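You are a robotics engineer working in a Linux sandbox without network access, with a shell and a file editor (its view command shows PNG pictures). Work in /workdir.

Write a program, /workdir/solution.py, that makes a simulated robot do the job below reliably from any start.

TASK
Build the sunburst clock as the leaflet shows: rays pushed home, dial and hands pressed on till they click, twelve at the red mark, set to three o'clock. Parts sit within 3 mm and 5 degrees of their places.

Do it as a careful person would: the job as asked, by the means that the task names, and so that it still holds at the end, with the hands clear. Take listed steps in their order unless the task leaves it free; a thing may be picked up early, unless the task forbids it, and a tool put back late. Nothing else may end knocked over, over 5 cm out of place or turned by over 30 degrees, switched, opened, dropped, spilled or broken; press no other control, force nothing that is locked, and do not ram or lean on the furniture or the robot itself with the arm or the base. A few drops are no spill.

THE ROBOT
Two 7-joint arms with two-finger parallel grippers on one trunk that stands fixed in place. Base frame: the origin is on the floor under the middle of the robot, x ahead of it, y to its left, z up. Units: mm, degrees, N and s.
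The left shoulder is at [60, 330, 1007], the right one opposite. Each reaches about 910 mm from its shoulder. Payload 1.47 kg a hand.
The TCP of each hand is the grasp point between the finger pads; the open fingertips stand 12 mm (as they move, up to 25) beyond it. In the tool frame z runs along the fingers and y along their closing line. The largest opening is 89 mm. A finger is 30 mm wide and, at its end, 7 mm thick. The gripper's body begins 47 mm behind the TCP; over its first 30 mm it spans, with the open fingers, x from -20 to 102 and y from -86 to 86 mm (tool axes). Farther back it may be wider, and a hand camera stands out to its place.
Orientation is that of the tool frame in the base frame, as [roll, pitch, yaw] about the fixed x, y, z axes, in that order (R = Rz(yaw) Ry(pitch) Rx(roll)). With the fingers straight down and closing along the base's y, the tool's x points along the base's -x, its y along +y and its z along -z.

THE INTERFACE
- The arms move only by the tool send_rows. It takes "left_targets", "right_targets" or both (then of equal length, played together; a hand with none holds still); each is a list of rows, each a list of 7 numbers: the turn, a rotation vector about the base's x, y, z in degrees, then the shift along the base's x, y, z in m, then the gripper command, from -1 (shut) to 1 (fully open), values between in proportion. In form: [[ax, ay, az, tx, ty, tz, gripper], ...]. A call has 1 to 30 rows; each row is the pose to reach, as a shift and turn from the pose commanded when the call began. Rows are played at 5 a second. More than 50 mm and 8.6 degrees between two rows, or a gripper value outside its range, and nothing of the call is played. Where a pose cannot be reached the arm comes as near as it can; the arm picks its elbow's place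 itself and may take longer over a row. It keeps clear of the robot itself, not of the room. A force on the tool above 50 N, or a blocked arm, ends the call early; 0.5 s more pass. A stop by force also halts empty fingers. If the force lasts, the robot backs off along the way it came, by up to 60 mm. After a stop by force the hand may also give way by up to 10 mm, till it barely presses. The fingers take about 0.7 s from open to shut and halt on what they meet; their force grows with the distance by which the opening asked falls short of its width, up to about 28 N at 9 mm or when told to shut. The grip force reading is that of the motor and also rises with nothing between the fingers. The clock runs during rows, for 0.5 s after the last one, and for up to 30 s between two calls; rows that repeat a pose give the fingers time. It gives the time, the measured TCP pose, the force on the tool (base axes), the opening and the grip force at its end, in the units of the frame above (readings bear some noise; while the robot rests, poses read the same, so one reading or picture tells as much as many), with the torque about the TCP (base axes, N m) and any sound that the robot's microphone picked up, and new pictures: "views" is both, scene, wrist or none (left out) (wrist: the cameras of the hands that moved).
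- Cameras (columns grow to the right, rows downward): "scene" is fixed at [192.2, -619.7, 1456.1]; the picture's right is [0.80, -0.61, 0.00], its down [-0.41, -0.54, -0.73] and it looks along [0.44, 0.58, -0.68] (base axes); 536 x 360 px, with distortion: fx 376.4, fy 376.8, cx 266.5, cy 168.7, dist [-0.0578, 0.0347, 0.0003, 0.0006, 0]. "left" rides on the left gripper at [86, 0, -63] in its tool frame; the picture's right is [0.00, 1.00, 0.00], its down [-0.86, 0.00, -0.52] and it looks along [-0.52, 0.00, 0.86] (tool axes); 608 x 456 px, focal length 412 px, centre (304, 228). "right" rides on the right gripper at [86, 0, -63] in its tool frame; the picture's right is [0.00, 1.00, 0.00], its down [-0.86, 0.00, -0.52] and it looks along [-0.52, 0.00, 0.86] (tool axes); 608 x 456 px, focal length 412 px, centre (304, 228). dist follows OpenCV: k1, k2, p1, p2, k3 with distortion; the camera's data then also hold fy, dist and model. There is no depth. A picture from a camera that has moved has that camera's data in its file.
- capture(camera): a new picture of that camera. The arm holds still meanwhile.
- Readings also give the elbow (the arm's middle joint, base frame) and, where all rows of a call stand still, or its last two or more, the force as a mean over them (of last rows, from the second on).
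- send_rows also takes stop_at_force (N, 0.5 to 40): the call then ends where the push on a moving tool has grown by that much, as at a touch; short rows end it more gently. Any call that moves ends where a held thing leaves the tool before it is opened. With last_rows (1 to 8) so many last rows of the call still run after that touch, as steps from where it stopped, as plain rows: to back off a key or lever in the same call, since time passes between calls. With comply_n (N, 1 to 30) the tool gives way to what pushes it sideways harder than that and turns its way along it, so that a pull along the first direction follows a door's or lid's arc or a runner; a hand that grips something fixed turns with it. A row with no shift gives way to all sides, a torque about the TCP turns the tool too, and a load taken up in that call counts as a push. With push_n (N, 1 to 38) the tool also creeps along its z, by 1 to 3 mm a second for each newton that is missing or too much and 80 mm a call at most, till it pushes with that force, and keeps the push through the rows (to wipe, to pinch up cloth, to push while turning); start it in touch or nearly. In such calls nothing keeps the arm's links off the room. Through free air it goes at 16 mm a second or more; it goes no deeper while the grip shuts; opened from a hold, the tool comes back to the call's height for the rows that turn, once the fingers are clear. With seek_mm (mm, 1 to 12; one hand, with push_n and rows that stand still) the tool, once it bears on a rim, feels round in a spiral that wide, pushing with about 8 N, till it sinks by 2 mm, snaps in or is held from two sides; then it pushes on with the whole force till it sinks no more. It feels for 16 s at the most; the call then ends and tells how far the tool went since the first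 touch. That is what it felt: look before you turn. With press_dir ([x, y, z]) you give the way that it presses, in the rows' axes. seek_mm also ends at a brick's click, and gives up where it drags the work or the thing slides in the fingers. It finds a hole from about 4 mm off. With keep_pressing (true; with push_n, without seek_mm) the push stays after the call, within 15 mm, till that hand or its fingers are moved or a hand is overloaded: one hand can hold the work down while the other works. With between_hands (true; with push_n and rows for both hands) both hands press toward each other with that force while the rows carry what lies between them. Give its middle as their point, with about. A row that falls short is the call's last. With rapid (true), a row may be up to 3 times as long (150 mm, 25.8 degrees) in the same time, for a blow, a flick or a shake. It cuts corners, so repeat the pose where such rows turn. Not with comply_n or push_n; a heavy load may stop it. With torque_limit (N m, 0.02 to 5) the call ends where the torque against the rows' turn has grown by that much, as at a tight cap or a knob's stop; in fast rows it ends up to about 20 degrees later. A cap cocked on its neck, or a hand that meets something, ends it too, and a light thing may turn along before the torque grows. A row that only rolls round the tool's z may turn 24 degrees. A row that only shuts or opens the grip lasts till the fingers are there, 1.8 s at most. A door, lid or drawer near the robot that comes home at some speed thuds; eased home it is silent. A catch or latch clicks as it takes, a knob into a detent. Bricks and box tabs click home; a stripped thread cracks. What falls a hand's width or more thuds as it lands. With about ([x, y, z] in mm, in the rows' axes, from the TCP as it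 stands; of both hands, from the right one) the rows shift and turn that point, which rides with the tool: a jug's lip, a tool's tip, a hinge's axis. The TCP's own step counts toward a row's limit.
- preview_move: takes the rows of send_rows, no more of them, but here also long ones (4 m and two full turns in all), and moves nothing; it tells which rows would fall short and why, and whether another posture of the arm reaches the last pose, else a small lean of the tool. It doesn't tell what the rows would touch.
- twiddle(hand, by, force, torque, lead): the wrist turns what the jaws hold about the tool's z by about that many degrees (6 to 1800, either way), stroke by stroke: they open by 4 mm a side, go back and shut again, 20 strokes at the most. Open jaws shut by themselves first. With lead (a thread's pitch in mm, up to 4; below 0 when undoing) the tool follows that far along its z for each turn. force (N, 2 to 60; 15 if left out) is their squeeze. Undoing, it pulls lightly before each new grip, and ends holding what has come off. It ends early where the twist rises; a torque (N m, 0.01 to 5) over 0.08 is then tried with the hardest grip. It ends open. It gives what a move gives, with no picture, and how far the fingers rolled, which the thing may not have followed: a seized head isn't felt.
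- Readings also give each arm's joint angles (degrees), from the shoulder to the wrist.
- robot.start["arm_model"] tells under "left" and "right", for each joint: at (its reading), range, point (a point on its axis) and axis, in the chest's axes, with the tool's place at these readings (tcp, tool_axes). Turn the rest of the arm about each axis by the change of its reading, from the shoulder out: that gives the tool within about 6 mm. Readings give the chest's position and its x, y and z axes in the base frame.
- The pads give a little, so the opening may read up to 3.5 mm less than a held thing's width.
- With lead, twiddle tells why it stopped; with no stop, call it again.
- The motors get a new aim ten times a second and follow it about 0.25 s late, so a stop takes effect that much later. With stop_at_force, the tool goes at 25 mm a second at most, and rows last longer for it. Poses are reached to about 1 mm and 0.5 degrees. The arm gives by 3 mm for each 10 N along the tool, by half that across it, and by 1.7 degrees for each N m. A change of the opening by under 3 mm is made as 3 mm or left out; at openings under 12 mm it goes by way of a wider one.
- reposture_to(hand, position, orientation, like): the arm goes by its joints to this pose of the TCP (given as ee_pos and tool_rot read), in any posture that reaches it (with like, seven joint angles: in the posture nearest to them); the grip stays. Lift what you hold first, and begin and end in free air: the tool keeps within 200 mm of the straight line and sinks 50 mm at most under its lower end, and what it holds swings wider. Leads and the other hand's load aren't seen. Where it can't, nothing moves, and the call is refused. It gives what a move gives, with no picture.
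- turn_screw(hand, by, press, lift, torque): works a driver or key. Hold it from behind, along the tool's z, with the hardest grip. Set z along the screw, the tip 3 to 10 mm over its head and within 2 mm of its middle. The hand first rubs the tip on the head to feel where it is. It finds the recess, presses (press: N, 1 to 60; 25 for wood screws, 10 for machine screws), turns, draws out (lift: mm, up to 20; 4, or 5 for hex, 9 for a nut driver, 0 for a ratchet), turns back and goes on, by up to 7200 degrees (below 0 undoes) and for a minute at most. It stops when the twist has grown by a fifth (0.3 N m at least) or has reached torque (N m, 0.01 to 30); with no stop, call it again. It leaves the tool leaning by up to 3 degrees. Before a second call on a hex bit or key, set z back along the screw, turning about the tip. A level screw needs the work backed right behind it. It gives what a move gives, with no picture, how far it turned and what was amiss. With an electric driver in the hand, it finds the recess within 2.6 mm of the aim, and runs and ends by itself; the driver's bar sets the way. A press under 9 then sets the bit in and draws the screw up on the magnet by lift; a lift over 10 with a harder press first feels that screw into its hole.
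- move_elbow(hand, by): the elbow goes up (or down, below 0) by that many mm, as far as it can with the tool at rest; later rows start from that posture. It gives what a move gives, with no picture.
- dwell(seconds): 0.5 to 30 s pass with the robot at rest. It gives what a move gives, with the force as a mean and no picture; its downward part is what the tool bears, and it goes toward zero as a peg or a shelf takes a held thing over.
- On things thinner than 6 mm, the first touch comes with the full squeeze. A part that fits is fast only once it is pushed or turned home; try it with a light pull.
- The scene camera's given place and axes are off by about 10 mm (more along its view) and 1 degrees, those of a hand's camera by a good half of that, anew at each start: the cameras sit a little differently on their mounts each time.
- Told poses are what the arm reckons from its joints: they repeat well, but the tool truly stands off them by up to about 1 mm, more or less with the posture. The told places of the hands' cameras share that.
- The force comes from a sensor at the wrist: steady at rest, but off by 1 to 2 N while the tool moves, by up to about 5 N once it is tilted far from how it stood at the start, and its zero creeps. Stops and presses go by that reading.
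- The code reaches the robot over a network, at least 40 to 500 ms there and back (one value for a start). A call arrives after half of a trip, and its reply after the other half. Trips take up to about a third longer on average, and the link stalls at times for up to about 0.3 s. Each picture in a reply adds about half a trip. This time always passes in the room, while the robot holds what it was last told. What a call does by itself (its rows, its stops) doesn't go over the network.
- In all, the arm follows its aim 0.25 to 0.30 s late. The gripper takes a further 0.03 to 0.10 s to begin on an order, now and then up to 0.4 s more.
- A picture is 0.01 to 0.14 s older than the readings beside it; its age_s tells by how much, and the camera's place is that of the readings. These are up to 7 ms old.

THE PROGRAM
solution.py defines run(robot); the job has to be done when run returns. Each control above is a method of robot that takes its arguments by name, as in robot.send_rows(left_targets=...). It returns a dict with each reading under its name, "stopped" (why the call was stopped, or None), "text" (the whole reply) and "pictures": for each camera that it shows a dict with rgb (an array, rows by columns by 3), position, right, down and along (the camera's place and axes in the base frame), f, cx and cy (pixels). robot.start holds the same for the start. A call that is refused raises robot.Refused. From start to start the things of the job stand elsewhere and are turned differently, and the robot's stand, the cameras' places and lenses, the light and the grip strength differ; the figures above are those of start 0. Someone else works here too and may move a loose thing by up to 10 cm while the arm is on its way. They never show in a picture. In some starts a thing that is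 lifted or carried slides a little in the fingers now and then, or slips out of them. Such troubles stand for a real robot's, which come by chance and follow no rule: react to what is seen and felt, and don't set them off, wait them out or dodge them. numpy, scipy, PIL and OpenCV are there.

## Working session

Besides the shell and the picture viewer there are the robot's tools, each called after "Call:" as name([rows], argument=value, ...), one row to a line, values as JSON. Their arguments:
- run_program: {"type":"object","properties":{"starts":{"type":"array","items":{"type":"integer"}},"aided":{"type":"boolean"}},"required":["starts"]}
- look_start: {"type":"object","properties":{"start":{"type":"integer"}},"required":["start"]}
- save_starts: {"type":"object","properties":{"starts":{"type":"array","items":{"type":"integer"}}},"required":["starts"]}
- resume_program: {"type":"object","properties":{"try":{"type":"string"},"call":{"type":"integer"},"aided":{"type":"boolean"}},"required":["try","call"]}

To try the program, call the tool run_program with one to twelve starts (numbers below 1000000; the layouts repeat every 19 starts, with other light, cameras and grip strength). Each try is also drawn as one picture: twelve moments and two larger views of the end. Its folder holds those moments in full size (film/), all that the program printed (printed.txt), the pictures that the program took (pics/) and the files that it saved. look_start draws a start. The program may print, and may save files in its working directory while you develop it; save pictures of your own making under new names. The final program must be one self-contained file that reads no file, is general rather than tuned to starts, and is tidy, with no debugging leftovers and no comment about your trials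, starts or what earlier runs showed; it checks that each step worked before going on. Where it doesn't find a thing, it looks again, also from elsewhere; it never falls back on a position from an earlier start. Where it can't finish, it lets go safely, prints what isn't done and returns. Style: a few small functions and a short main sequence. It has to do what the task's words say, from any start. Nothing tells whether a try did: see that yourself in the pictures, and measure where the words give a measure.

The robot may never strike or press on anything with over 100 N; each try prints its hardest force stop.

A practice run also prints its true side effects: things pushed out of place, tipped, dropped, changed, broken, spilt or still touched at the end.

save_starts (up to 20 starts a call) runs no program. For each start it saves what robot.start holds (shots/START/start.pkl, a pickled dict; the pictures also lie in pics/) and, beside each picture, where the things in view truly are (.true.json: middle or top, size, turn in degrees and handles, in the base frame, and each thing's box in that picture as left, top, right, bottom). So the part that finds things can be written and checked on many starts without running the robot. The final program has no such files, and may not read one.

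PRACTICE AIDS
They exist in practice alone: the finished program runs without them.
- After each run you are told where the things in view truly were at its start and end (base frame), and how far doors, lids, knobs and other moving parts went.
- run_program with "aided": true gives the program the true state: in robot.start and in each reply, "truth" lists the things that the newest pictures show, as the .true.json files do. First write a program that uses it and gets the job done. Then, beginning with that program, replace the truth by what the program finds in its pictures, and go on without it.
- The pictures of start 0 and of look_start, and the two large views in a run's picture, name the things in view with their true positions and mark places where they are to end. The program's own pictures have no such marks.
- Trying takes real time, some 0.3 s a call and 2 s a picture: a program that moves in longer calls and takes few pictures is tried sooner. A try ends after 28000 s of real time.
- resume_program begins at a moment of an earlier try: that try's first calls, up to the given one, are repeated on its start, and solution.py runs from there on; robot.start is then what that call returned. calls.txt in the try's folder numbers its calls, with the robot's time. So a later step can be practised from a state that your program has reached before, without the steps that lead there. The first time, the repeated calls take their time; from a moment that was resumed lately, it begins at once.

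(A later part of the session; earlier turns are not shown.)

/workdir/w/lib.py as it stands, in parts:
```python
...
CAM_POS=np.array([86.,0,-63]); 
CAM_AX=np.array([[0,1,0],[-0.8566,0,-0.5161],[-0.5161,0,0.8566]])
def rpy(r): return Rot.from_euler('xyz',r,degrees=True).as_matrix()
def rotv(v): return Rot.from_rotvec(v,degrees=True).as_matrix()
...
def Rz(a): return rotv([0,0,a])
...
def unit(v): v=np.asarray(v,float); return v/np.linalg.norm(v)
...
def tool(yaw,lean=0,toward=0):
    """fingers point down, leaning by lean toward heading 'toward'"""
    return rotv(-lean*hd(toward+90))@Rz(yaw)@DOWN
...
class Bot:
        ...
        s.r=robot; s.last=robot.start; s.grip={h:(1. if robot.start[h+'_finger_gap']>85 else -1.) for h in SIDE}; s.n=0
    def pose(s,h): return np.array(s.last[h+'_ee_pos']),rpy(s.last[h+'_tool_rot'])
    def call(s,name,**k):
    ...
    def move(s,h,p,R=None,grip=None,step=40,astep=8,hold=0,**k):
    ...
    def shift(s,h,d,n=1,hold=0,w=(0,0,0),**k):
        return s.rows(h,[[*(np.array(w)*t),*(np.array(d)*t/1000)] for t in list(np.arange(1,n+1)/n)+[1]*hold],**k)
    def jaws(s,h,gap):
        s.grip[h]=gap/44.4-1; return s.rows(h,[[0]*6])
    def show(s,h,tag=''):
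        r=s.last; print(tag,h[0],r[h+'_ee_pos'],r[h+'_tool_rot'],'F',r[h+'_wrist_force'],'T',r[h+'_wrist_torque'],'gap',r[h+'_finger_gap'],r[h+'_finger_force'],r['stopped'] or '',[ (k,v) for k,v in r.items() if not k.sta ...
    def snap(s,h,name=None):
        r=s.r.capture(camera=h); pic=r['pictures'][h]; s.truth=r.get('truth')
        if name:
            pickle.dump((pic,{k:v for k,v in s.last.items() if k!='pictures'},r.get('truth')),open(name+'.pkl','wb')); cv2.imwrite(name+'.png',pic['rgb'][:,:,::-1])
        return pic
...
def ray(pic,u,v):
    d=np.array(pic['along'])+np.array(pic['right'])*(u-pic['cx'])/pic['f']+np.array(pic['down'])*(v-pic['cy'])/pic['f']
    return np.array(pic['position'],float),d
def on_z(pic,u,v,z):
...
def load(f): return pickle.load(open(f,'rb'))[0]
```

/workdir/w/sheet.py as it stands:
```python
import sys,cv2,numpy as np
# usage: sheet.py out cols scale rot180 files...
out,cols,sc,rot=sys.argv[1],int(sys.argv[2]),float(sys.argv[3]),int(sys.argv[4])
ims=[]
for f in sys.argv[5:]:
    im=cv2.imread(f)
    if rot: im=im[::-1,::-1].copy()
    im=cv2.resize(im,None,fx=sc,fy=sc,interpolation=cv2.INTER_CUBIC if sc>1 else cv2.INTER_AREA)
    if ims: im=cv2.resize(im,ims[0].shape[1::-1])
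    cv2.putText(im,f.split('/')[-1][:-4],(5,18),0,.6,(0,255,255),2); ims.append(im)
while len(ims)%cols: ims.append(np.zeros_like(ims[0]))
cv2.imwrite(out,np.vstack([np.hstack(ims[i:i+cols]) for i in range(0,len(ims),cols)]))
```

```bash
cd /workdir; cat > w/vis.py <<'E'
from lib import *
from scipy.optimize import least_squares
from scipy import ndimage, fft
class View:
    def __init__(s,pic,p,R,cal=np.zeros(6)):
        s.rgb=pic['rgb'].astype(np.float32); s.f=pic['f']; s.c=np.array([pic['cx'],pic['cy']])-0.5
        s.p,s.R=np.array(p,float),R; s.mount(cal)
    def mount(s,cal):
        s.pos=s.p+s.R@(CAM_POS+cal[:3]); s.axes=rotv(cal[3:6])@Rot.from_matrix(CAM_AX).as_matrix()@s.R.T
    def project(s,P):
        d=(np.asarray(P)-s.pos)@s.axes.T
        return s.c+s.f*d[...,:2]/d[...,2:]
    def sight(s,uv):
        uv=(np.asarray(uv,float)-s.c)/s.f
        return uv@s.axes[:2]+s.axes[2]
    def on_level(s,uv,z):
        d=s.sight(uv); return s.pos+d*((z-s.pos[2])/d[...,2:])
    def sample(s,uv):
        uv=np.asarray(uv,np.float32)
        return cv2.remap(s.rgb,uv[...,0],uv[...,1],cv2.INTER_LINEAR,borderMode=cv2.BORDER_REPLICATE)
    def plane(s,o,ex,ey,nx,ny,res):
        i,j=np.meshgrid((np.arange(nx)-nx/2)*res,(np.arange(ny)-ny/2)*res)
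        return s.sample(s.project(np.asarray(o)+i[...,None]*ex+j[...,None]*ey))
def loadv(f,h,cal=np.zeros(6),told=False):
    pic,r,t=pickle.load(open(f,'rb'))
    p,R=np.array(r[h+'_ee_pos']),rpy(r[h+'_tool_rot'])
    if told:
        A=Rot.from_matrix(np.array([pic['right'],pic['down'],pic['along']])).as_matrix(); R=A.T@Rot.from_matrix(CAM_AX).as_matrix(); p=pic['position']-R@CAM_POS
    v=View(pic,p,R,cal); v.truth=t; v.r=r; return v
def poly(c,z,n=8,closed=True):
    c=np.c_[np.array(c,float),np.full(len(c),z)]; P=[];T=[]
    for a,b in list(zip(c,np.roll(c,-1,0)))[:None if closed else -1]:
        t=np.linspace(.12,.88,n)[:,None]; P.append(a+(b-a)*t); T.append(np.tile(unit(b-a),(n,1)))
    return np.vstack(P),np.vstack(T)
def circle(r,z,n=48):
    a=np.arange(n)*2*np.pi/n
    return np.c_[r*np.cos(a),r*np.sin(a),np.full(n,z)],np.c_[-np.sin(a),np.cos(a),0*a]
def join(*a): return np.vstack([x[0] for x in a]),np.vstack([x[1] for x in a])
def edges(v,P,T,reach):
    uv=v.project(P); t=v.project(P+T*.1)-uv; t/=np.linalg.norm(t,axis=1)[:,None]; n=np.c_[-t[:,1],t[:,0]]
    s=np.arange(-reach-2,reach+2.01,.5)
    prof=sum(v.sample(uv[:,None]+s[:,None]*n[:,None]+k*t[:,None]) for k in (-1.5,-.5,.5,1.5))/4
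    g=np.linalg.norm(ndimage.gaussian_filter1d(prof,1.6,axis=1,order=1),axis=2)*2
    k=np.argmax((g*(1-.3*(s/(reach+2))**2))[:,4:-4],1)+4; i=np.arange(len(k))
    a,b,c=g[i,k-1],g[i,k],g[i,k+1]
    off=s[k]+.5*np.clip((a-c)/(2*np.minimum(a-2*b+c,-1e-6)),-1,1)
    ok=(b>3)&(uv>3).all(1)&(uv<[604,452]).all(1)
    return uv+off[:,None]*n,n,ok
def fit(views,model,x,reaches=(12,6,3,2),prior=None):
    x=np.array(x,float)
    for reach in reaches:
        E=[edges(v,*model(x,v),reach) for v in views]
        def res(x): return np.concatenate([((v.project(model(x,v)[0])-e)*n).sum(1)[ok] for v,(e,n,ok) in zip(views,E)]+([prior(x)] if prior else []))
        o=least_squares(res,x,loss='cauchy',f_scale=max(.4,reach/5)); x=o.x
    return x,o.fun,E
def draw(v,P,out,sc=2,crop=True):
    im=cv2.resize(v.rgb[:,:,::-1].astype(np.uint8),None,fx=sc,fy=sc,interpolation=cv2.INTER_CUBIC)
    uv=(v.project(P)+.5)*sc-.5
    for q in uv: cv2.circle(im,tuple(int(round(a*16)) for a in q),16,(255,255,0),-1,cv2.LINE_AA,4)
    if crop:
        a=np.maximum(uv.min(0)-40,0).astype(int); b=(uv.max(0)+40).astype(int); im=im[a[1]:b[1],a[0]:b[0]]
    if out: cv2.imwrite(out,im)
    return im
E
cat > w/cal1.py <<'E'
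from vis import *
np.set_printoptions(precision=2,suppress=True,linewidth=150)
def marks(g): # frame: x toward the mark
    a,r0,r1,w=g
    return join(poly([(a,a),(-a,a),(-a,-a),(a,-a)],0,12),poly([(r1,0),(r0,w),(r0,-w)],0,8))
def place(m,x):
    R=rotv([x[4],x[5],0])@Rz(x[3]); return m[0]@R.T+x[:3],m[1]@R.T
G=[28,33,59,12]
for told in (0,1):
  for h in ('right','left'):
    V=[loadv(f'../runs/005_start0/cal_{h}{i}.pkl',h,told=told) for i in range(7)]
    obs=[]
    for v in V:
        x,r,E=fit([v],lambda x,v:place(marks(G),np.r_[x,0,0]),[633,-76,754,198],(25,15,8))
        x,r,E=fit([v],lambda x,v:place(marks([28,*x[6:]]),x),np.r_[x,0,0,G[1:]],(6,3,2))
        if not told and h=='right': print(x,r.std())
        obs.append(E[0])
    def res(y):
        out=[]
        for v,(e,n,ok) in zip(V,obs):
            v.mount(y[:6]); out.append(((v.project(place(marks(y[10:14]),np.r_[y[6:10],0,0])[0])-e)*n).sum(1)[ok])
        return np.concatenate(out)
    o=least_squares(res,np.r_[np.zeros(6),633,-76,754,198,G],loss='soft_l1')
    print(told,h,o.x,o.fun.std())
E
cd w; python3 cal1.py
```

```text
[620.9  -76.17 765.34 198.41   0.07   0.15  33.7   59.09  11.11] 0.09422825349795678
[625.21 -74.8  768.73 198.38   0.09   0.15  33.91  59.    11.06] 0.04059814922584132
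[627.91 -68.41 768.86 198.33   0.29   0.17  33.96  59.19  11.07] 0.08565608834426654
[633.08 -76.43 770.6  198.26   0.2   -0.92  34.02  59.6   11.01] 0.12599741956901683
[638.43 -74.32 769.26 198.36  -0.02  -0.18  28.    59.32  13.82] 0.07772243509203054
[632.45 -83.83 767.51 198.19  -0.16  -0.06  34.04  59.15  11.02] 0.06407521272196155
[625.1  -81.96 766.57 198.28  -0.03   0.13  33.95  59.02  11.07] 0.1720290416849713
0 right [ -4.48  -0.55  11.88   0.65   0.2   -0.33 632.64 -75.36 754.94 197.94  28.54  34.52  60.27  11.28] 1.1026337763422158
0 left [ -3.87  -3.3    3.04   0.15  -0.83  -0.58 633.13 -76.02 753.1  198.03  27.91  33.96  59.06  11.03] 0.6781091173881388
1 right [ -6.12  -1.28  13.54   0.4   -0.03   0.19 633.44 -77.09 755.67 198.55  28.18  34.06  59.48  11.13] 1.085425023494472
1 left [ -3.81  -3.11   2.29  -0.02  -0.74  -0.93 632.17 -75.15 752.97 197.69  27.98  34.03  59.11  11.02] 0.342962421879337
```

```bash
cd /workdir/w; cat > cal1.py <<'E'
from vis import *
np.set_printoptions(precision=2,suppress=True,linewidth=150)
def marks(g=(28,34,59,11)): # frame: x toward the mark
    a,r0,r1,w=g
    return join(poly([(a,a),(-a,a),(-a,-a),(a,-a)],0,12),poly([(r1,0),(r0,w),(r0,-w)],0,8))
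def place(m,x):
    R=rotv([x[4],x[5],0])@Rz(x[3]); return m[0]@R.T+x[:3],m[1]@R.T
M=marks()
if __name__=='__main__':
 for h,c0 in (('right',[-5,-1,12,.5,0,0]),('left',[-4,-3,3,0,-.8,-.6])):
  for told in (0,1):
    V=[loadv(f'../runs/005_start0/cal_{h}{i}.pkl',h,np.array(c0),told=told) for i in range(8)]
    obs=[]
    for v in V:
        x,r,E=fit([v],lambda x,v:place(M,x),[633,-76,754,198,0,0],(8,4,3,2))
        obs.append(E[0])
    for mode in ('base','f','fc'):
      def res(y):
        out=[]
        for v,(e,n,ok) in zip(V,obs):
            v.mount(y[:6]); v.f=411.5+y[10]*(mode!='base'); v.c=np.array([303.5,227.5])+y[11:13]*(mode=='fc')
            out.append(((v.project(place(M,np.r_[y[6:10],0,0])[0])-e)*n).sum(1)[ok])
        return np.concatenate(out)
      o=least_squares(res,np.r_[np.zeros(6),633,-76,754,198,0,0,0],loss='soft_l1')
      print(told,h,mode,o.x,round(o.fun.std(),2))
      if mode=='base':
        res(o.x)
        for v in V: print('    ',fit([v],lambda x,v:place(M,x),[633,-76,754,198,0,0],(8,4,3,2))[0],v.p)
E
python3 cal1.py
```

```text
0 right base [ -6.61  -0.94  14.5    0.54   0.07   0.3  632.64 -75.45 755.3  198.54   0.     0.     0.  ] 0.56
     [632.87 -75.08 755.   198.49  -0.18  -0.36] [582.6 -91.3 852. ]
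     [633.21 -75.39 755.03 198.59  -0.12  -0.34] [631.8 -76.6 839.3]
     [632.29 -75.22 755.28 198.41  -0.35   0.21] [607.6 -67.1 863.1]
     [632.69 -75.38 754.76 198.57  -0.27   0.51] [597.2 -93.2 827.6]
     [632.31 -75.65 754.62 198.62  -0.15   0.56] [651.6 -67.  922. ]
     [632.41 -75.04 754.43 198.54   0.32  -0.01] [622.4 -99.7 862.5]
     [632.84 -75.21 754.53 198.53   0.23  -0.34] [605.4 -97.7 860.3]
     [633.18 -75.49 755.5  198.48  -0.31  -0.43] [542.6 -86.7 798.4]
0 right f [ -4.35  -0.97  11.35   0.67   0.06   0.34 632.57 -75.47 755.5  198.59   9.2    0.     0.  ] 0.54
0 right fc [ -5.08  -0.89  12.17  -0.73  -0.51   0.36 632.53 -75.46 755.56 198.61   5.39   4.49 -10.02] 0.48
1 right base [ -7.06  -1.3   14.28   0.25  -0.04   0.06 633.49 -77.08 755.6  198.43   0.     0.     0.  ] 0.47
     [633.63 -77.09 755.76 198.41   0.07  -0.13] [583.46 -93.34 853.04]
     [633.71 -76.99 755.79 198.44   0.08  -0.15] [632.36 -78.13 840.23]
     [633.46 -76.9  755.59 198.35  -0.12   0.1 ] [608.8  -68.87 863.64]
     [633.51 -76.93 755.48 198.41  -0.36   0.29] [597.91 -94.84 828.46]
     [633.16 -77.09 755.29 198.46  -0.17   0.36] [652.18 -68.71 922.94]
     [633.28 -77.02 755.29 198.49   0.05   0.17] [ 623.31 -101.5   863.62]
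     [633.33 -77.25 755.11 198.48   0.16   0.04] [606.13 -99.53 861.2 ]
     [633.4  -77.07 755.72 198.44   0.06  -0.04] [542.83 -88.16 799.31]
1 right f [ -5.88  -1.32  12.64   0.32  -0.05   0.08 633.44 -77.1  755.72 198.45   4.72   0.     0.  ] 0.46
1 right fc [ -6.32  -1.3   13.19  -0.16   0.62   0.04 633.44 -77.1  755.73 198.41   2.77  -4.94  -3.4 ] 0.45
0 left base [ -3.65  -3.48   2.63   0.13  -0.89  -0.2  633.11 -76.06 752.96 198.46   0.     0.     0.  ] 0.67
     [632.76 -75.8  753.77 198.25  -0.16   0.32] [587.1 -49.7 852.3]
     [633.01 -76.31 753.86 198.33  -0.04  -0.06] [631.1 -75.3 838.6]
     [632.88 -76.02 752.55 198.26  -0.14  -0.12] [607.7 -79.  862.6]
     [633.08 -76.27 752.71 198.36  -0.32   0.28] [600.8 -54.7 827.9]
     [632.39 -75.54 751.77 198.47  -0.08   0.27] [649.5 -86.6 921.7]
     [633.16 -75.52 752.93 198.43  -0.05   0.32] [627.9 -51.6 863. ]
     [632.94 -75.28 753.14 198.28  -0.06   0.39] [609.9 -49.7 860.5]
     [632.21 -76.11 753.13 198.37  -0.13   0.12] [544.7 -62.1 797. ]
0 left f [ -4.12  -3.46   3.32   0.11  -0.89  -0.2  633.12 -76.07 752.91 198.46  -1.79   0.     0.  ] 0.67
0 left fc [ -4.04  -3.41   3.18   0.51   0.15  -0.25 633.11 -76.06 752.98 198.4   -1.68  -7.44   2.89] 0.66
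1 left base [ -3.65  -3.23   2.29   0.05  -0.79  -0.48 632.1  -75.13 753.18 198.17   0.     0.     0.  ] 0.37
     [631.51 -74.86 753.72 197.97  -0.02   0.4 ] [586.27 -48.74 852.18]
     [632.12 -75.04 753.66 198.1    0.05   0.05] [630.48 -74.07 838.17]
     [632.24 -75.07 752.58 198.07  -0.07   0.01] [607.3  -78.01 862.45]
     [632.23 -75.13 753.   198.11  -0.22   0.31] [600.06 -53.67 828.01]
     [631.67 -74.93 752.32 198.17  -0.14   0.3 ] [648.74 -85.95 922.01]
     [632.1  -75.28 753.16 198.06  -0.05   0.24] [626.92 -51.47 863.02]
     [631.87 -74.84 753.1  198.07  -0.04   0.38] [609.06 -49.24 860.27]
     [631.34 -74.98 753.42 198.22   0.06   0.16] [544.07 -60.87 797.23]
1 left f [ -3.81  -3.22   2.53   0.04  -0.79  -0.48 632.11 -75.13 753.17 198.17  -0.61   0.     0.  ] 0.37
1 left fc [ -3.96  -3.22   2.75  -0.29  -1.15  -0.47 632.11 -75.14 753.14 198.17  -1.21   2.66  -2.35] 0.37
```

```bash
cd /workdir/w; cat > meas.py <<'E'
from cal1 import *
C={'right':np.array([-6.0,-0.94,13.4,.54,.07,.3]),'left':np.array([-3.65,-3.48,1.7,.13,-.89,-.2])}
def lv(name,h,run='004_start0'):
    pic=load(f'../runs/{run}/{name}.pkl'); _,p,r,t=pickle.load(open(f'../runs/{run}/{name}.pkl','rb'))
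    return View(pic,p,rpy(r),C[h])
def grid(im,res,step=5):
    im=im[:,:,::-1].clip(0,255); im=((im/255)**.75*255).astype(np.uint8).copy(); H,W=im.shape[:2]
    for k in range(-200,200,step):
        x=int(round(W/2+k/res)); y=int(round(H/2+k/res)); L=12 if k%10==0 else 6
        cv2.line(im,(x,0),(x,L),(255,255,0)); cv2.line(im,(0,y),(L,y),(255,255,0))
        if k%10==0: cv2.putText(im,str(k),(x-8,24),0,.4,(255,255,0)); cv2.putText(im,str(k),(14,y+4),0,.4,(255,255,0))
        for j in range(-200,200,step): cv2.circle(im,(x,int(round(H/2+j/res))),0,(255,255,0))
    return im
if __name__=='__main__':
    a=grid(lv('rod1','right').plane([540,-324,750],hd(-90),hd(180),1500,280,.1),.1)
    b=grid(lv('ray1','left').plane([556,291,756.5],hd(-100),hd(170),1500,340,.1),.1)
    c=grid(lv('hand1','left').plane([633,383,746],hd(-10),hd(-100),750,300,.1),.1)
    d=grid(lv('hand2','left').plane([750,363,742],hd(-10),hd(-100),750,300,.1),.1)
    v=lv('drum2','right'); x,r,E=fit([v],lambda x,v:place(M,x),[633,-76,754,198,0,0],(8,4,3,2)); print(x)
    e=grid(v.plane(x[:3]+[0,0,15],hd(-90),-Z,400,400,.1),.1)
    i,j=np.meshgrid((np.arange(1100)-550)*.1,(np.arange(400)-200)*.1)
    A=np.radians(x[3])+i/62; P=x[:3]+np.stack([62*np.cos(A),62*np.sin(A),-j-10],-1)
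    f=grid(v.sample(v.project(P)),.1)
    cv2.imwrite('a.png',np.vstack([a,b,np.hstack([c,d]),np.hstack([e,f])]))
E
python3 meas.py
```

```text
[631.65 -75.1  755.85 198.53  -0.18  -0.26]
```

View /workdir/w/a.png

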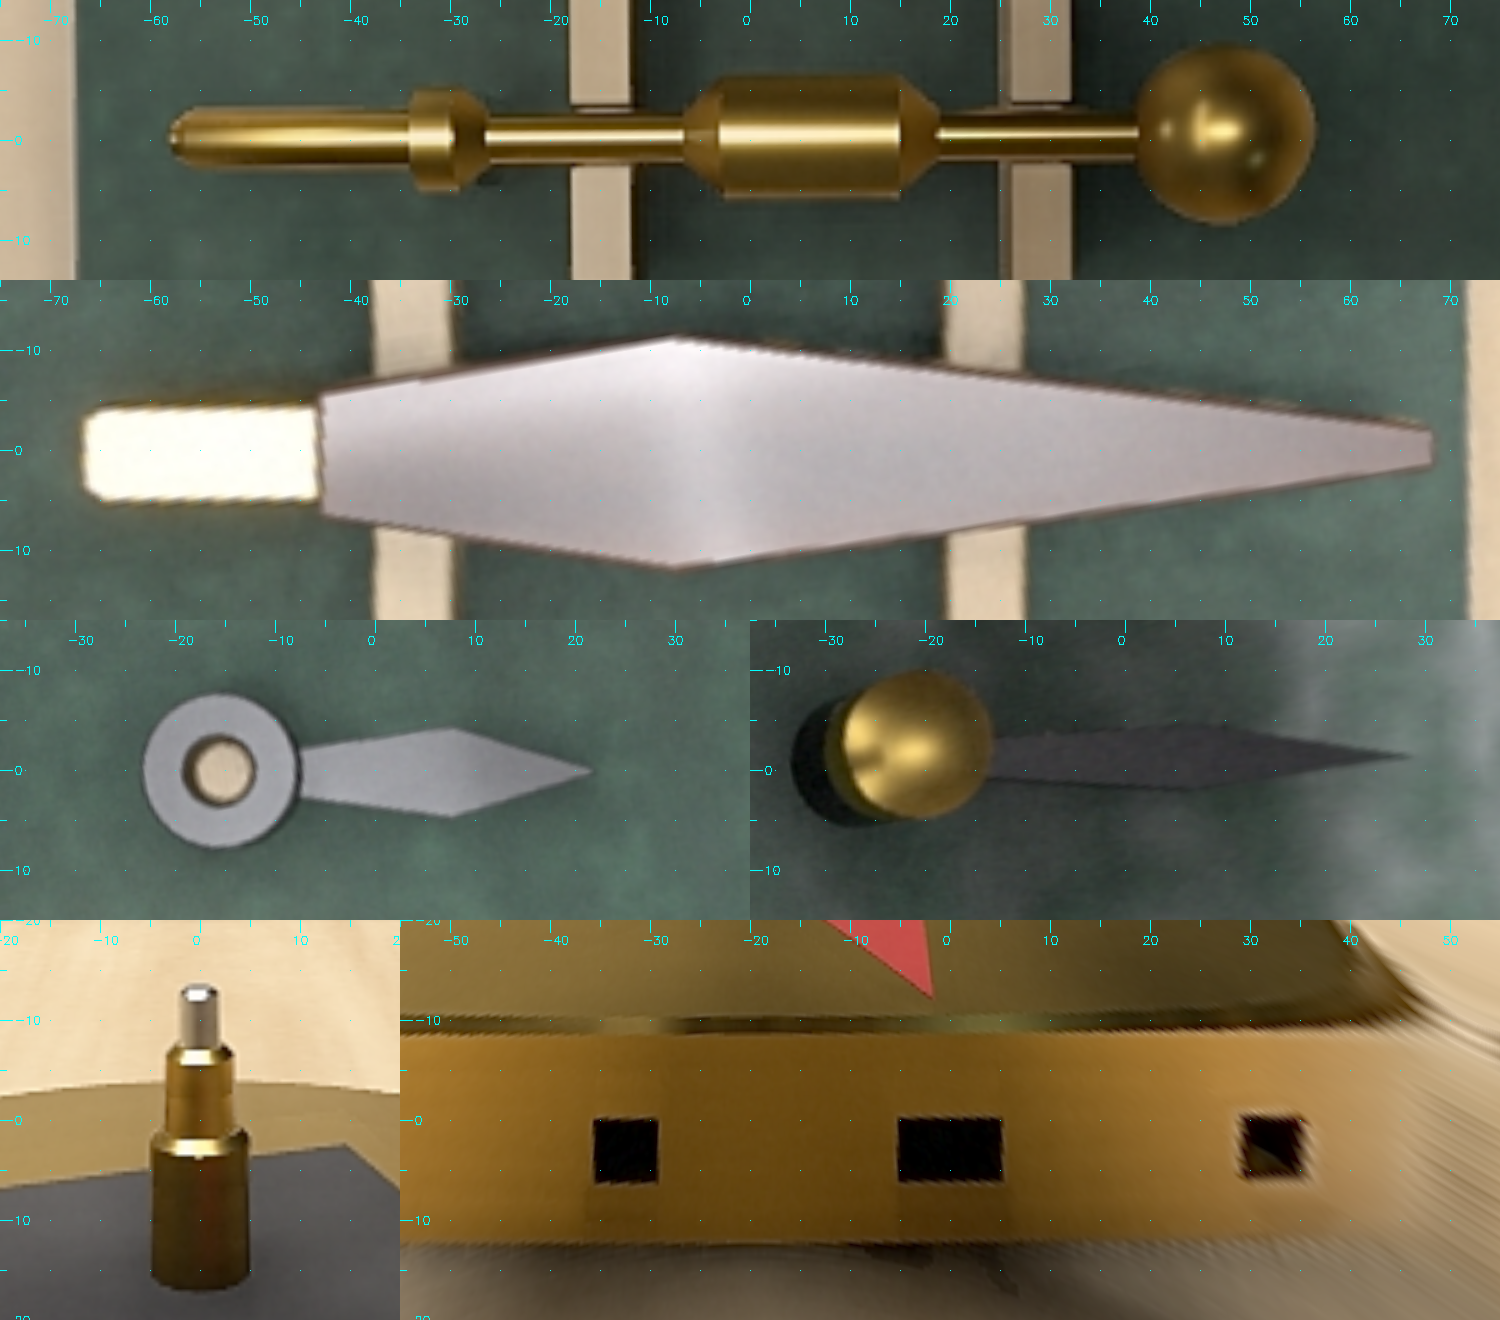

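```bash
cd /workdir; cat > solution.py <<'E'
import sys,os
sys.path.insert(0,'/workdir/w')
from meas import *
def see(b,h,name=None):
    pic=b.snap(h,name); return View(pic,*b.pose(h),C[h])
def drum(b,h,x0):
    v=see(b,h); x,r,E=fit([v],lambda x,v:place(M,np.r_[x,0,0]),x0,(10,5,3,2)); print('drum',h,x,r.std()); return x
def tr(b,name,near):
    t=[t for t in b.truth if t['name']==name]; t=min(t,key=lambda t:np.linalg.norm(np.array(t['centre'][:2])-near[:2])); print('  truth',name,t['centre'],t['yaw'],t['tilt'],t['foot_top_z'])
def run(robot):
    b=Bot(robot)
    u=hd(78.4)
    b.move('right',[500,-300,950],tool(78.4))
    g=np.array([556,291,752])+hd(-100)*-7
    b.move('left',g+[0,0,80],tool(80),grip=36/44.4-1); see(b,'left','pre')
    b.move('left',g+[0,0,19.5]); b.jaws('left',0); b.show('left','grip'); see(b,'left','held0'); tr(b,'walnut ray',g)
    b.move('left',g+[0,0,80]); b.show('left','lift'); see(b,'left','held1'); tr(b,'walnut ray',g)
    D=np.array([633,-76,754.])
    b.move('left',D+u*40+[0,0,90],tool(258.4)); see(b,'left','held2'); 
    b.move('left',D+u*160+[0,0,60],tool(258.4)); see(b,'left','held3'); tr(b,'walnut ray',D)
    h='right'
    b.move(h,D+[0,0,80],tool(78.4),grip=30/44.4-1); x=drum(b,h,[633,-76,754,198])
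    b.move(h,[x[0],x[1],781.5]); b.jaws(h,0); b.show(h,'grip'); x=drum(b,h,x)
    h='left'
    b.move(h,D+u*130+[0,0,-13+19.5],tool(258.4),hold=2); b.show(h,'pre'); see(b,'left','held4'); tr(b,'walnut ray',D); see(b,'right','hold4')
    for i in range(12):
        b.shift(h,-u*3,2,hold=3); b.show(h,i)
        if np.linalg.norm(b.last['left_wrist_force'])>35: break
    see(b,'left','held5'); tr(b,'walnut ray',D); see(b,'right','hold5'); robot.capture(camera='scene')
E
```

```text
(no output)
```

Call:
run_program(starts=[0], aided=true)

```text
start 0: the program ran to its end; ended at 54 s after 37 calls; force stops 0; side effects: sun drum is still touched; sun ray is still touched; picture: runs/006_start0/film.png
truly, at the start (base frame, mm): clock drum middle [633.0, -76.0, 756.0], turned 108.0 degrees; walnut ray middle [556.0, 291.0, 752.0], turned -100.0 degrees; brass rod middle [540.0, -324.0, 750.0], turned -90.0 degrees; walnut ray middle [601.0, 283.0, 752.0], turned -100.0 degrees; brass rod middle [500.0, -346.0, 737.0], turned -85.0 degrees; walnut ray middle [646.0, 275.0, 752.0], turned -100.0 degrees; brass rod middle [610.0, -324.0, 750.0], turned -90.0 degrees; walnut ray middle [692.0, 267.0, 752.0], turned -100.0 degrees; brass rod middle [645.0, -324.0, 750.0], turned -90.0 degrees; walnut ray middle [737.0, 260.0, 752.0], turned -100.0 degrees; brass rod middle [680.0, -324.0, 750.0], turned -90.0 degrees; walnut ray middle [782.0, 252.0, 752.0], turned -100.0 degrees; brass rod middle [715.0, -324.0, 750.0], turned -90.0 degrees; clock dial middle [830.0, -400.0, 748.0], turned -66.0 degrees; short hour hand middle [633.0, 383.0, 742.0], turned -10.0 degrees; long minute hand middle [750.0, 363.0, 743.0], turned -100.0 degrees
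truly, at the end (base frame, mm): clock drum middle [632.0, -79.0, 756.0], turned 108.0 degrees; walnut ray middle [655.0, 29.0, 741.0], turned 79.0 degrees; brass rod middle [540.0, -324.0, 750.0], turned -90.0 degrees; brass rod middle [500.0, -346.0, 737.0], turned -85.0 degrees; brass rod middle [610.0, -324.0, 750.0], turned -90.0 degrees; brass rod middle [645.0, -324.0, 750.0], turned -90.0 degrees; brass rod middle [680.0, -324.0, 750.0], turned -90.0 degrees; brass rod middle [715.0, -324.0, 750.0], turned -90.0 degrees; clock dial middle [830.0, -400.0, 748.0], turned -66.0 degrees; rod rest middle [700.0, -330.0, 741.0], turned -90.0 degrees; ray rest middle [674.0, 297.0, 739.0], turned -100.0 degrees; clock leaflet middle [1032.0, -9.0, 863.0], turned -87.0 degrees
grip l [557.0, 297.8, 771.7] [179.9, 0.1, -99.9] F [0.0, 0.0, -0.1] T [0.0, -0.01, 0.0] gap 24.1 28.1  
  truth walnut ray [556.0, 291.0, 753.0] -100.0 0 [748.0, 757.0]
lift l [557.3, 298.1, 831.1] [179.8, 0.1, -99.9] F [0.2, -0.2, -0.3] T [0.03, 0.03, 0.0] gap 24.1 27.6  
  truth walnut ray [556.0, 291.0, 812.0] -100.0 0 [808.0, 817.0]
  truth walnut ray [666.0, 86.0, 795.0] 79.0 2 [789.0, 802.0]
drum right [632.27 -75.98 755.6  198.66] 0.1017370674096009
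grip r [632.2, -76.0, 781.9] [-179.9, 0.0, -101.5] F [-0.3, -0.7, 0.7] T [0.04, 0.0, 0.0] gap 9.9 27.8  
drum right [632.17 -76.18 756.1  198.85] 0.21312550007541387
pre l [659.1, 51.6, 759.6] [-179.8, 0.0, 78.4] F [0.1, 0.0, -0.3] T [-0.01, 0.02, 0.0] gap 24.1 27.7  
  truth walnut ray [660.0, 58.0, 741.0] 79.0 2 [735.0, 748.0]
0 l [658.0, 48.6, 759.9] [-179.8, 0.0, 78.4] F [0.2, -0.1, -0.3] T [0.01, 0.03, 0.0] gap 24.1 27.3  
1 l [657.7, 45.9, 760.0] [-179.8, 0.0, 78.4] F [0.1, 0.1, -0.2] T [-0.01, 0.02, 0.0] gap 24.1 28.2  
2 l [656.9, 43.4, 759.4] [-179.8, -0.2, 78.4] F [0.4, 1.1, -1.4] T [0.09, -0.01, 0.02] gap 24.1 28.0  
3 l [655.9, 39.8, 760.8] [-179.8, 0.0, 78.3] F [-0.5, 0.0, -0.2] T [-0.02, 0.01, -0.02] gap 24.1 27.5  
4 l [655.7, 36.6, 760.6] [-179.8, 0.0, 78.3] F [-0.8, 0.3, 0.0] T [-0.03, 0.04, -0.05] gap 24.1 27.2  
5 l [655.1, 34.3, 760.4] [-179.8, 0.0, 78.3] F [-0.8, 0.2, -0.1] T [-0.02, 0.02, -0.04] gap 24.1 27.9  
6 l [654.4, 31.3, 760.3] [-179.8, 0.1, 78.3] F [-0.3, 1.4, -0.5] T [-0.12, 0.01, -0.02] gap 24.1 27.9  
7 l [654.6, 29.9, 760.2] [-179.8, 0.4, 78.4] F [-0.6, 3.4, -0.1] T [-0.32, 0.03, -0.05] gap 24.1 27.5  
8 l [654.0, 28.4, 760.0] [180.0, 0.8, 78.6] F [1.0, 4.9, -0.3] T [-0.44, 0.14, -0.03] gap 24.1 27.8  
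9 l [654.4, 26.6, 759.7] [179.9, 1.0, 78.6] F [2.0, 5.8, -0.3] T [-0.62, 0.28, 0.0] gap 24.1 27.9  
10 l [654.3, 24.9, 759.3] [-180.0, 1.1, 78.7] F [-0.2, 7.5, -1.6] T [-0.72, -0.18, -0.17] gap 24.1 27.7  
11 l [653.6, 23.4, 759.4] [-179.9, 1.3, 78.8] F [2.9, 8.2, -1.4] T [-0.8, 0.28, -0.05] gap 24.1 27.5  
  truth walnut ray [655.0, 29.0, 741.0] 79.0 1 [735.0, 746.0]
```

```bash
cd /workdir; head -12 $(ls -d runs/* | tail -1)/printed.txt | cut -c1-260
```

```text
grip l [557.0, 297.8, 771.7] [179.9, 0.1, -99.9] F [0.0, 0.0, -0.1] T [0.0, -0.01, 0.0] gap 24.1 28.1  
  truth walnut ray [556.0, 291.0, 753.0] -100.0 0 [748.0, 757.0]
lift l [557.3, 298.1, 831.1] [179.8, 0.1, -99.9] F [0.2, -0.2, -0.3] T [0.03, 0.03, 0.0] gap 24.1 27.6  
  truth walnut ray [556.0, 291.0, 812.0] -100.0 0 [808.0, 817.0]
  truth walnut ray [666.0, 86.0, 795.0] 79.0 2 [789.0, 802.0]
drum right [632.27 -75.98 755.6  198.66] 0.1017370674096009
grip r [632.2, -76.0, 781.9] [-179.9, 0.0, -101.5] F [-0.3, -0.7, 0.7] T [0.04, 0.0, 0.0] gap 9.9 27.8  
drum right [632.17 -76.18 756.1  198.85] 0.21312550007541387
pre l [659.1, 51.6, 759.6] [-179.8, 0.0, 78.4] F [0.1, 0.0, -0.3] T [-0.01, 0.02, 0.0] gap 24.1 27.7  
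  truth walnut ray [660.0, 58.0, 741.0] 79.0 2 [735.0, 748.0]
0 l [658.0, 48.6, 759.9] [-179.8, 0.0, 78.4] F [0.2, -0.1, -0.3] T [0.01, 0.03, 0.0] gap 24.1 27.3  
1 l [657.7, 45.9, 760.0] [-179.8, 0.0, 78.4] F [0.1, 0.1, -0.2] T [-0.01, 0.02, 0.0] gap 24.1 28.2  
```

```bash
cd /workdir; R=runs/006_start0; ls $R/pics | grep scene; python3 w/sheet.py w/a.png 3 0.9 0 $R/pre.png $R/held1.png $R/held2.png $R/held4.png $R/hold4.png $R/pics/037_scene.png
```

```text
000_scene.json
000_scene.png
045_scene.json
045_scene.png[ WARN:0@0.071] global loadsave.cpp:275 findDecoder imread_('runs/006_start0/pics/037_scene.png'): can't open/read file: check file path/integrity
Traceback (most recent call last):
  File "/workdir/w/sheet.py", line 8, in <module>
    im=cv2.resize(im,None,fx=sc,fy=sc,interpolation=cv2.INTER_CUBIC if sc>1 else cv2.INTER_AREA)
cv2.error: OpenCV(4.12.0) /io/opencv/modules/imgproc/src/resize.cpp:4208: error: (-215:Assertion failed) !ssize.empty() in function 'resize'
```

View /workdir/w/a.png

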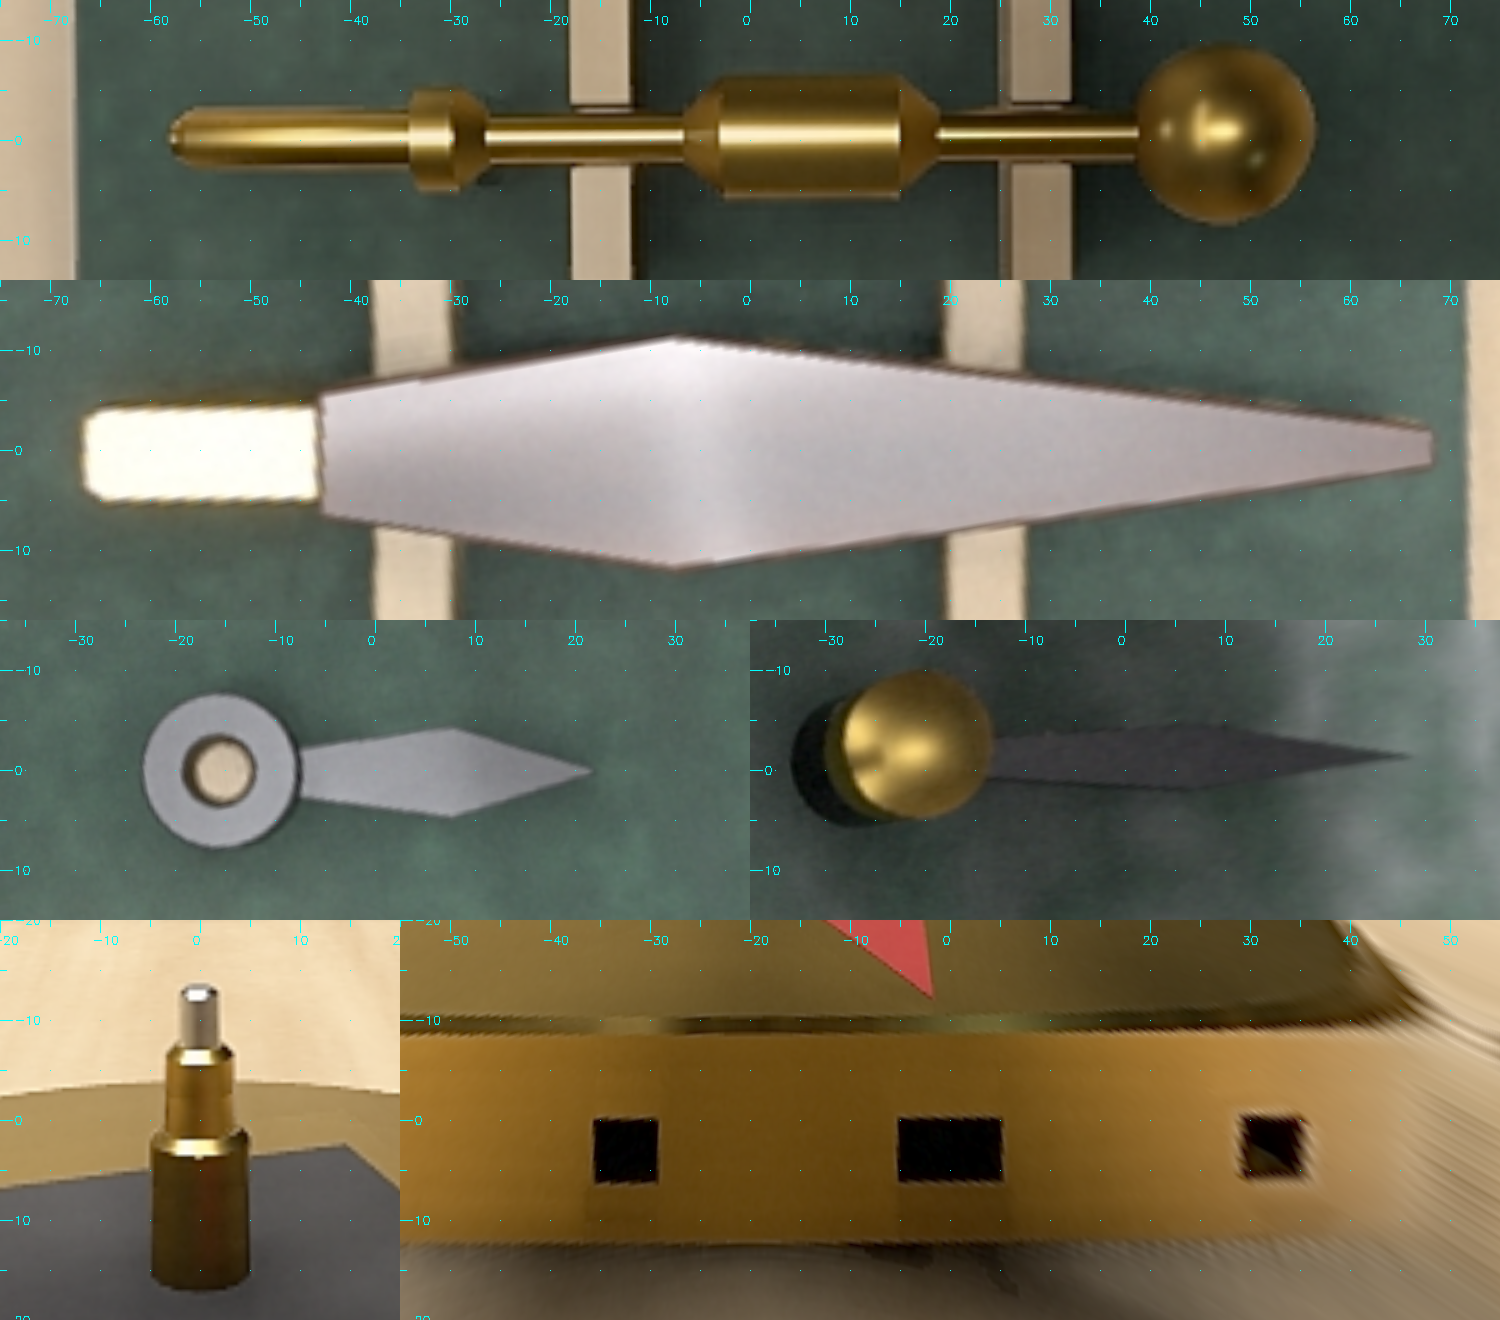

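```bash
cd /workdir; R=runs/006_start0; python3 w/sheet.py w/a.png 3 0.8 0 $R/pre.png $R/held1.png $R/held2.png $R/held4.png $R/hold4.png $R/pics/045_scene.png
```

```text
(no output)
```

View /workdir/w/a.png

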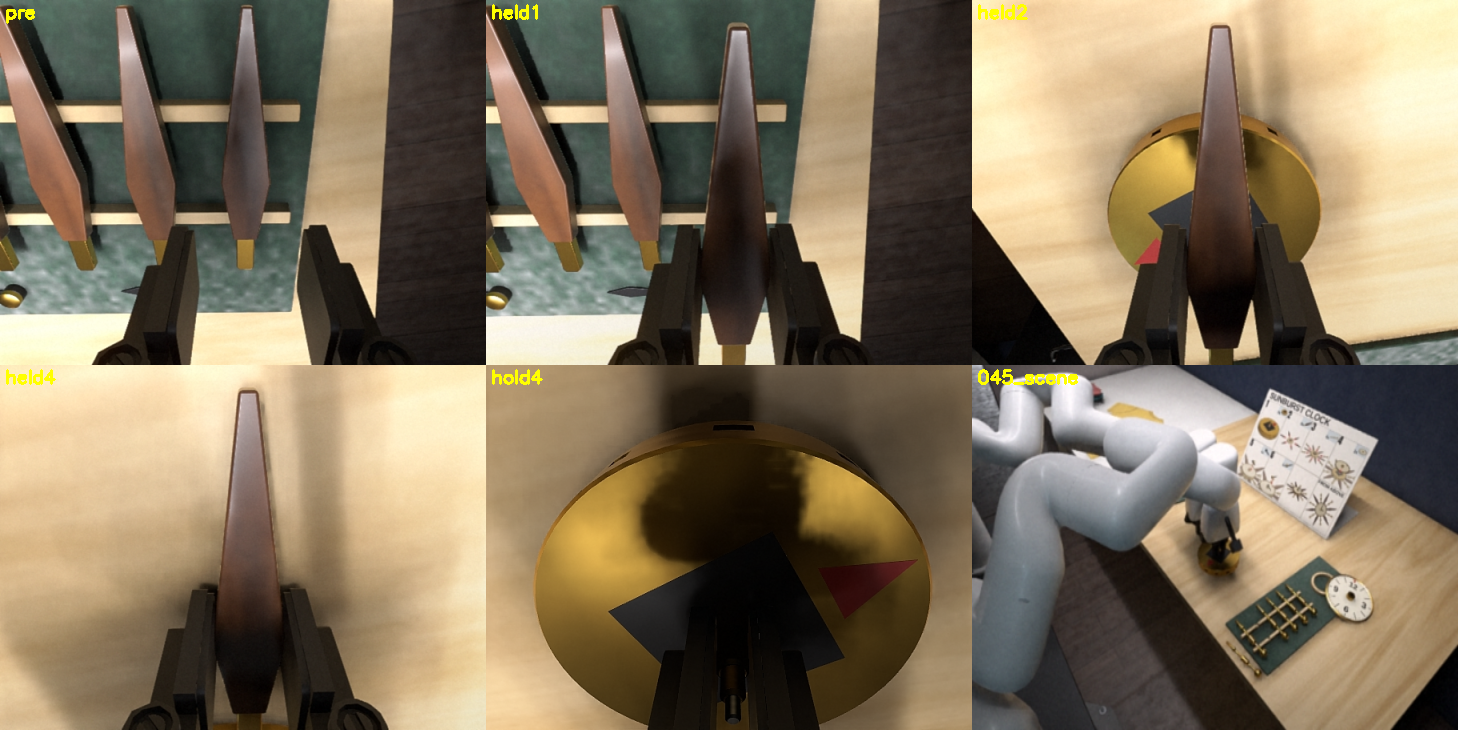

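```bash
cd /workdir; cat > w/ex.py <<'E'
from meas import *
def see(b,h,name=None):
    pic=b.snap(h,name); return View(pic,*b.pose(h),C[h])
def drum(b,h,x0):
    v=see(b,h); x,r,E=fit([v],lambda x,v:place(M,np.r_[x,0,0]),x0,(10,5,3,2)); print('drum',h,x,r.std()); return x
def tr(b,name,near):
    t=[t for t in b.truth if t['name']==name]; t=min(t,key=lambda t:np.linalg.norm(np.array(t['centre'][:2])-near[:2])); print('  truth',name,t['centre'],t['yaw'],t['tilt'],t['foot_top_z']); return t
E
cat > solution.py <<'E'
import sys,os
sys.path.insert(0,'/workdir/w')
from ex import *
def run(robot):
    b=Bot(robot)
    u=hd(78.4); l=hd(168.4)
    b.move('right',[500,-300,950],tool(78.4))
    g=np.array([556,291,752])+hd(-100)*-7
    b.move('left',g+[0,0,80],tool(80),grip=36/44.4-1)
    b.move('left',g+[0,0,19.5]); b.jaws('left',0)
    b.move('left',g+[0,0,80])
    D=np.array([633,-76,754.])
    b.move('left',D+u*160+[0,0,60],tool(258.4)); see(b,'left','held3'); tr(b,'walnut ray',D)
    h='right'; R=tool(78.4,20,78.4)
    b.move(h,D+[0,0,80],R,grip=30/44.4-1); x=drum(b,h,[633,-76,754,198])
    b.move(h,D+[0,0,6]-R[:,2]*22); b.jaws(h,0); b.show(h,'grip'); x=drum(b,h,x)
    h='left'
    for dl,dz in [(0,0),(1.5,0),(2.5,0),(-1.5,0),(-2.5,0),(0,1.5),(0,2.5),(0,-1.5),(0,-2.5)]:
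        b.move(h,D+u*127+l*dl+[0,0,-13+19.5+dz],tool(258.4),hold=2); p0=b.pose(h)[0]
        b.shift(h,-u*15,8,stop_at_force=4); see(b,h); print(dl,dz,'went',round((p0-b.pose(h)[0])@u,1),b.last['left_wrist_force'],bool(b.last['stopped']),end=''); tr(b,'walnut ray',D)
        b.shift(h,u*15,3)
    b.move(h,D+u*127+[0,0,-13+19.5],tool(258.4),hold=2)
    b.shift(h,-u*20,8,stop_at_force=4)
    for i in range(14):
        b.shift(h,-u*2,2,hold=3); b.show(h,i); print('   R',b.last['right_ee_pos'],b.last['right_wrist_force'],b.last['right_wrist_torque'],'sep',round((b.pose(h)[0]-b.pose('right')[0])@u,1))
        if np.linalg.norm(b.last['left_wrist_force'])>28: break
    see(b,'left','held5'); tr(b,'walnut ray',D);tr(b,'clock drum',D); see(b,'right','hold5'); robot.capture(camera='scene')
E
```

```text
(no output)
```

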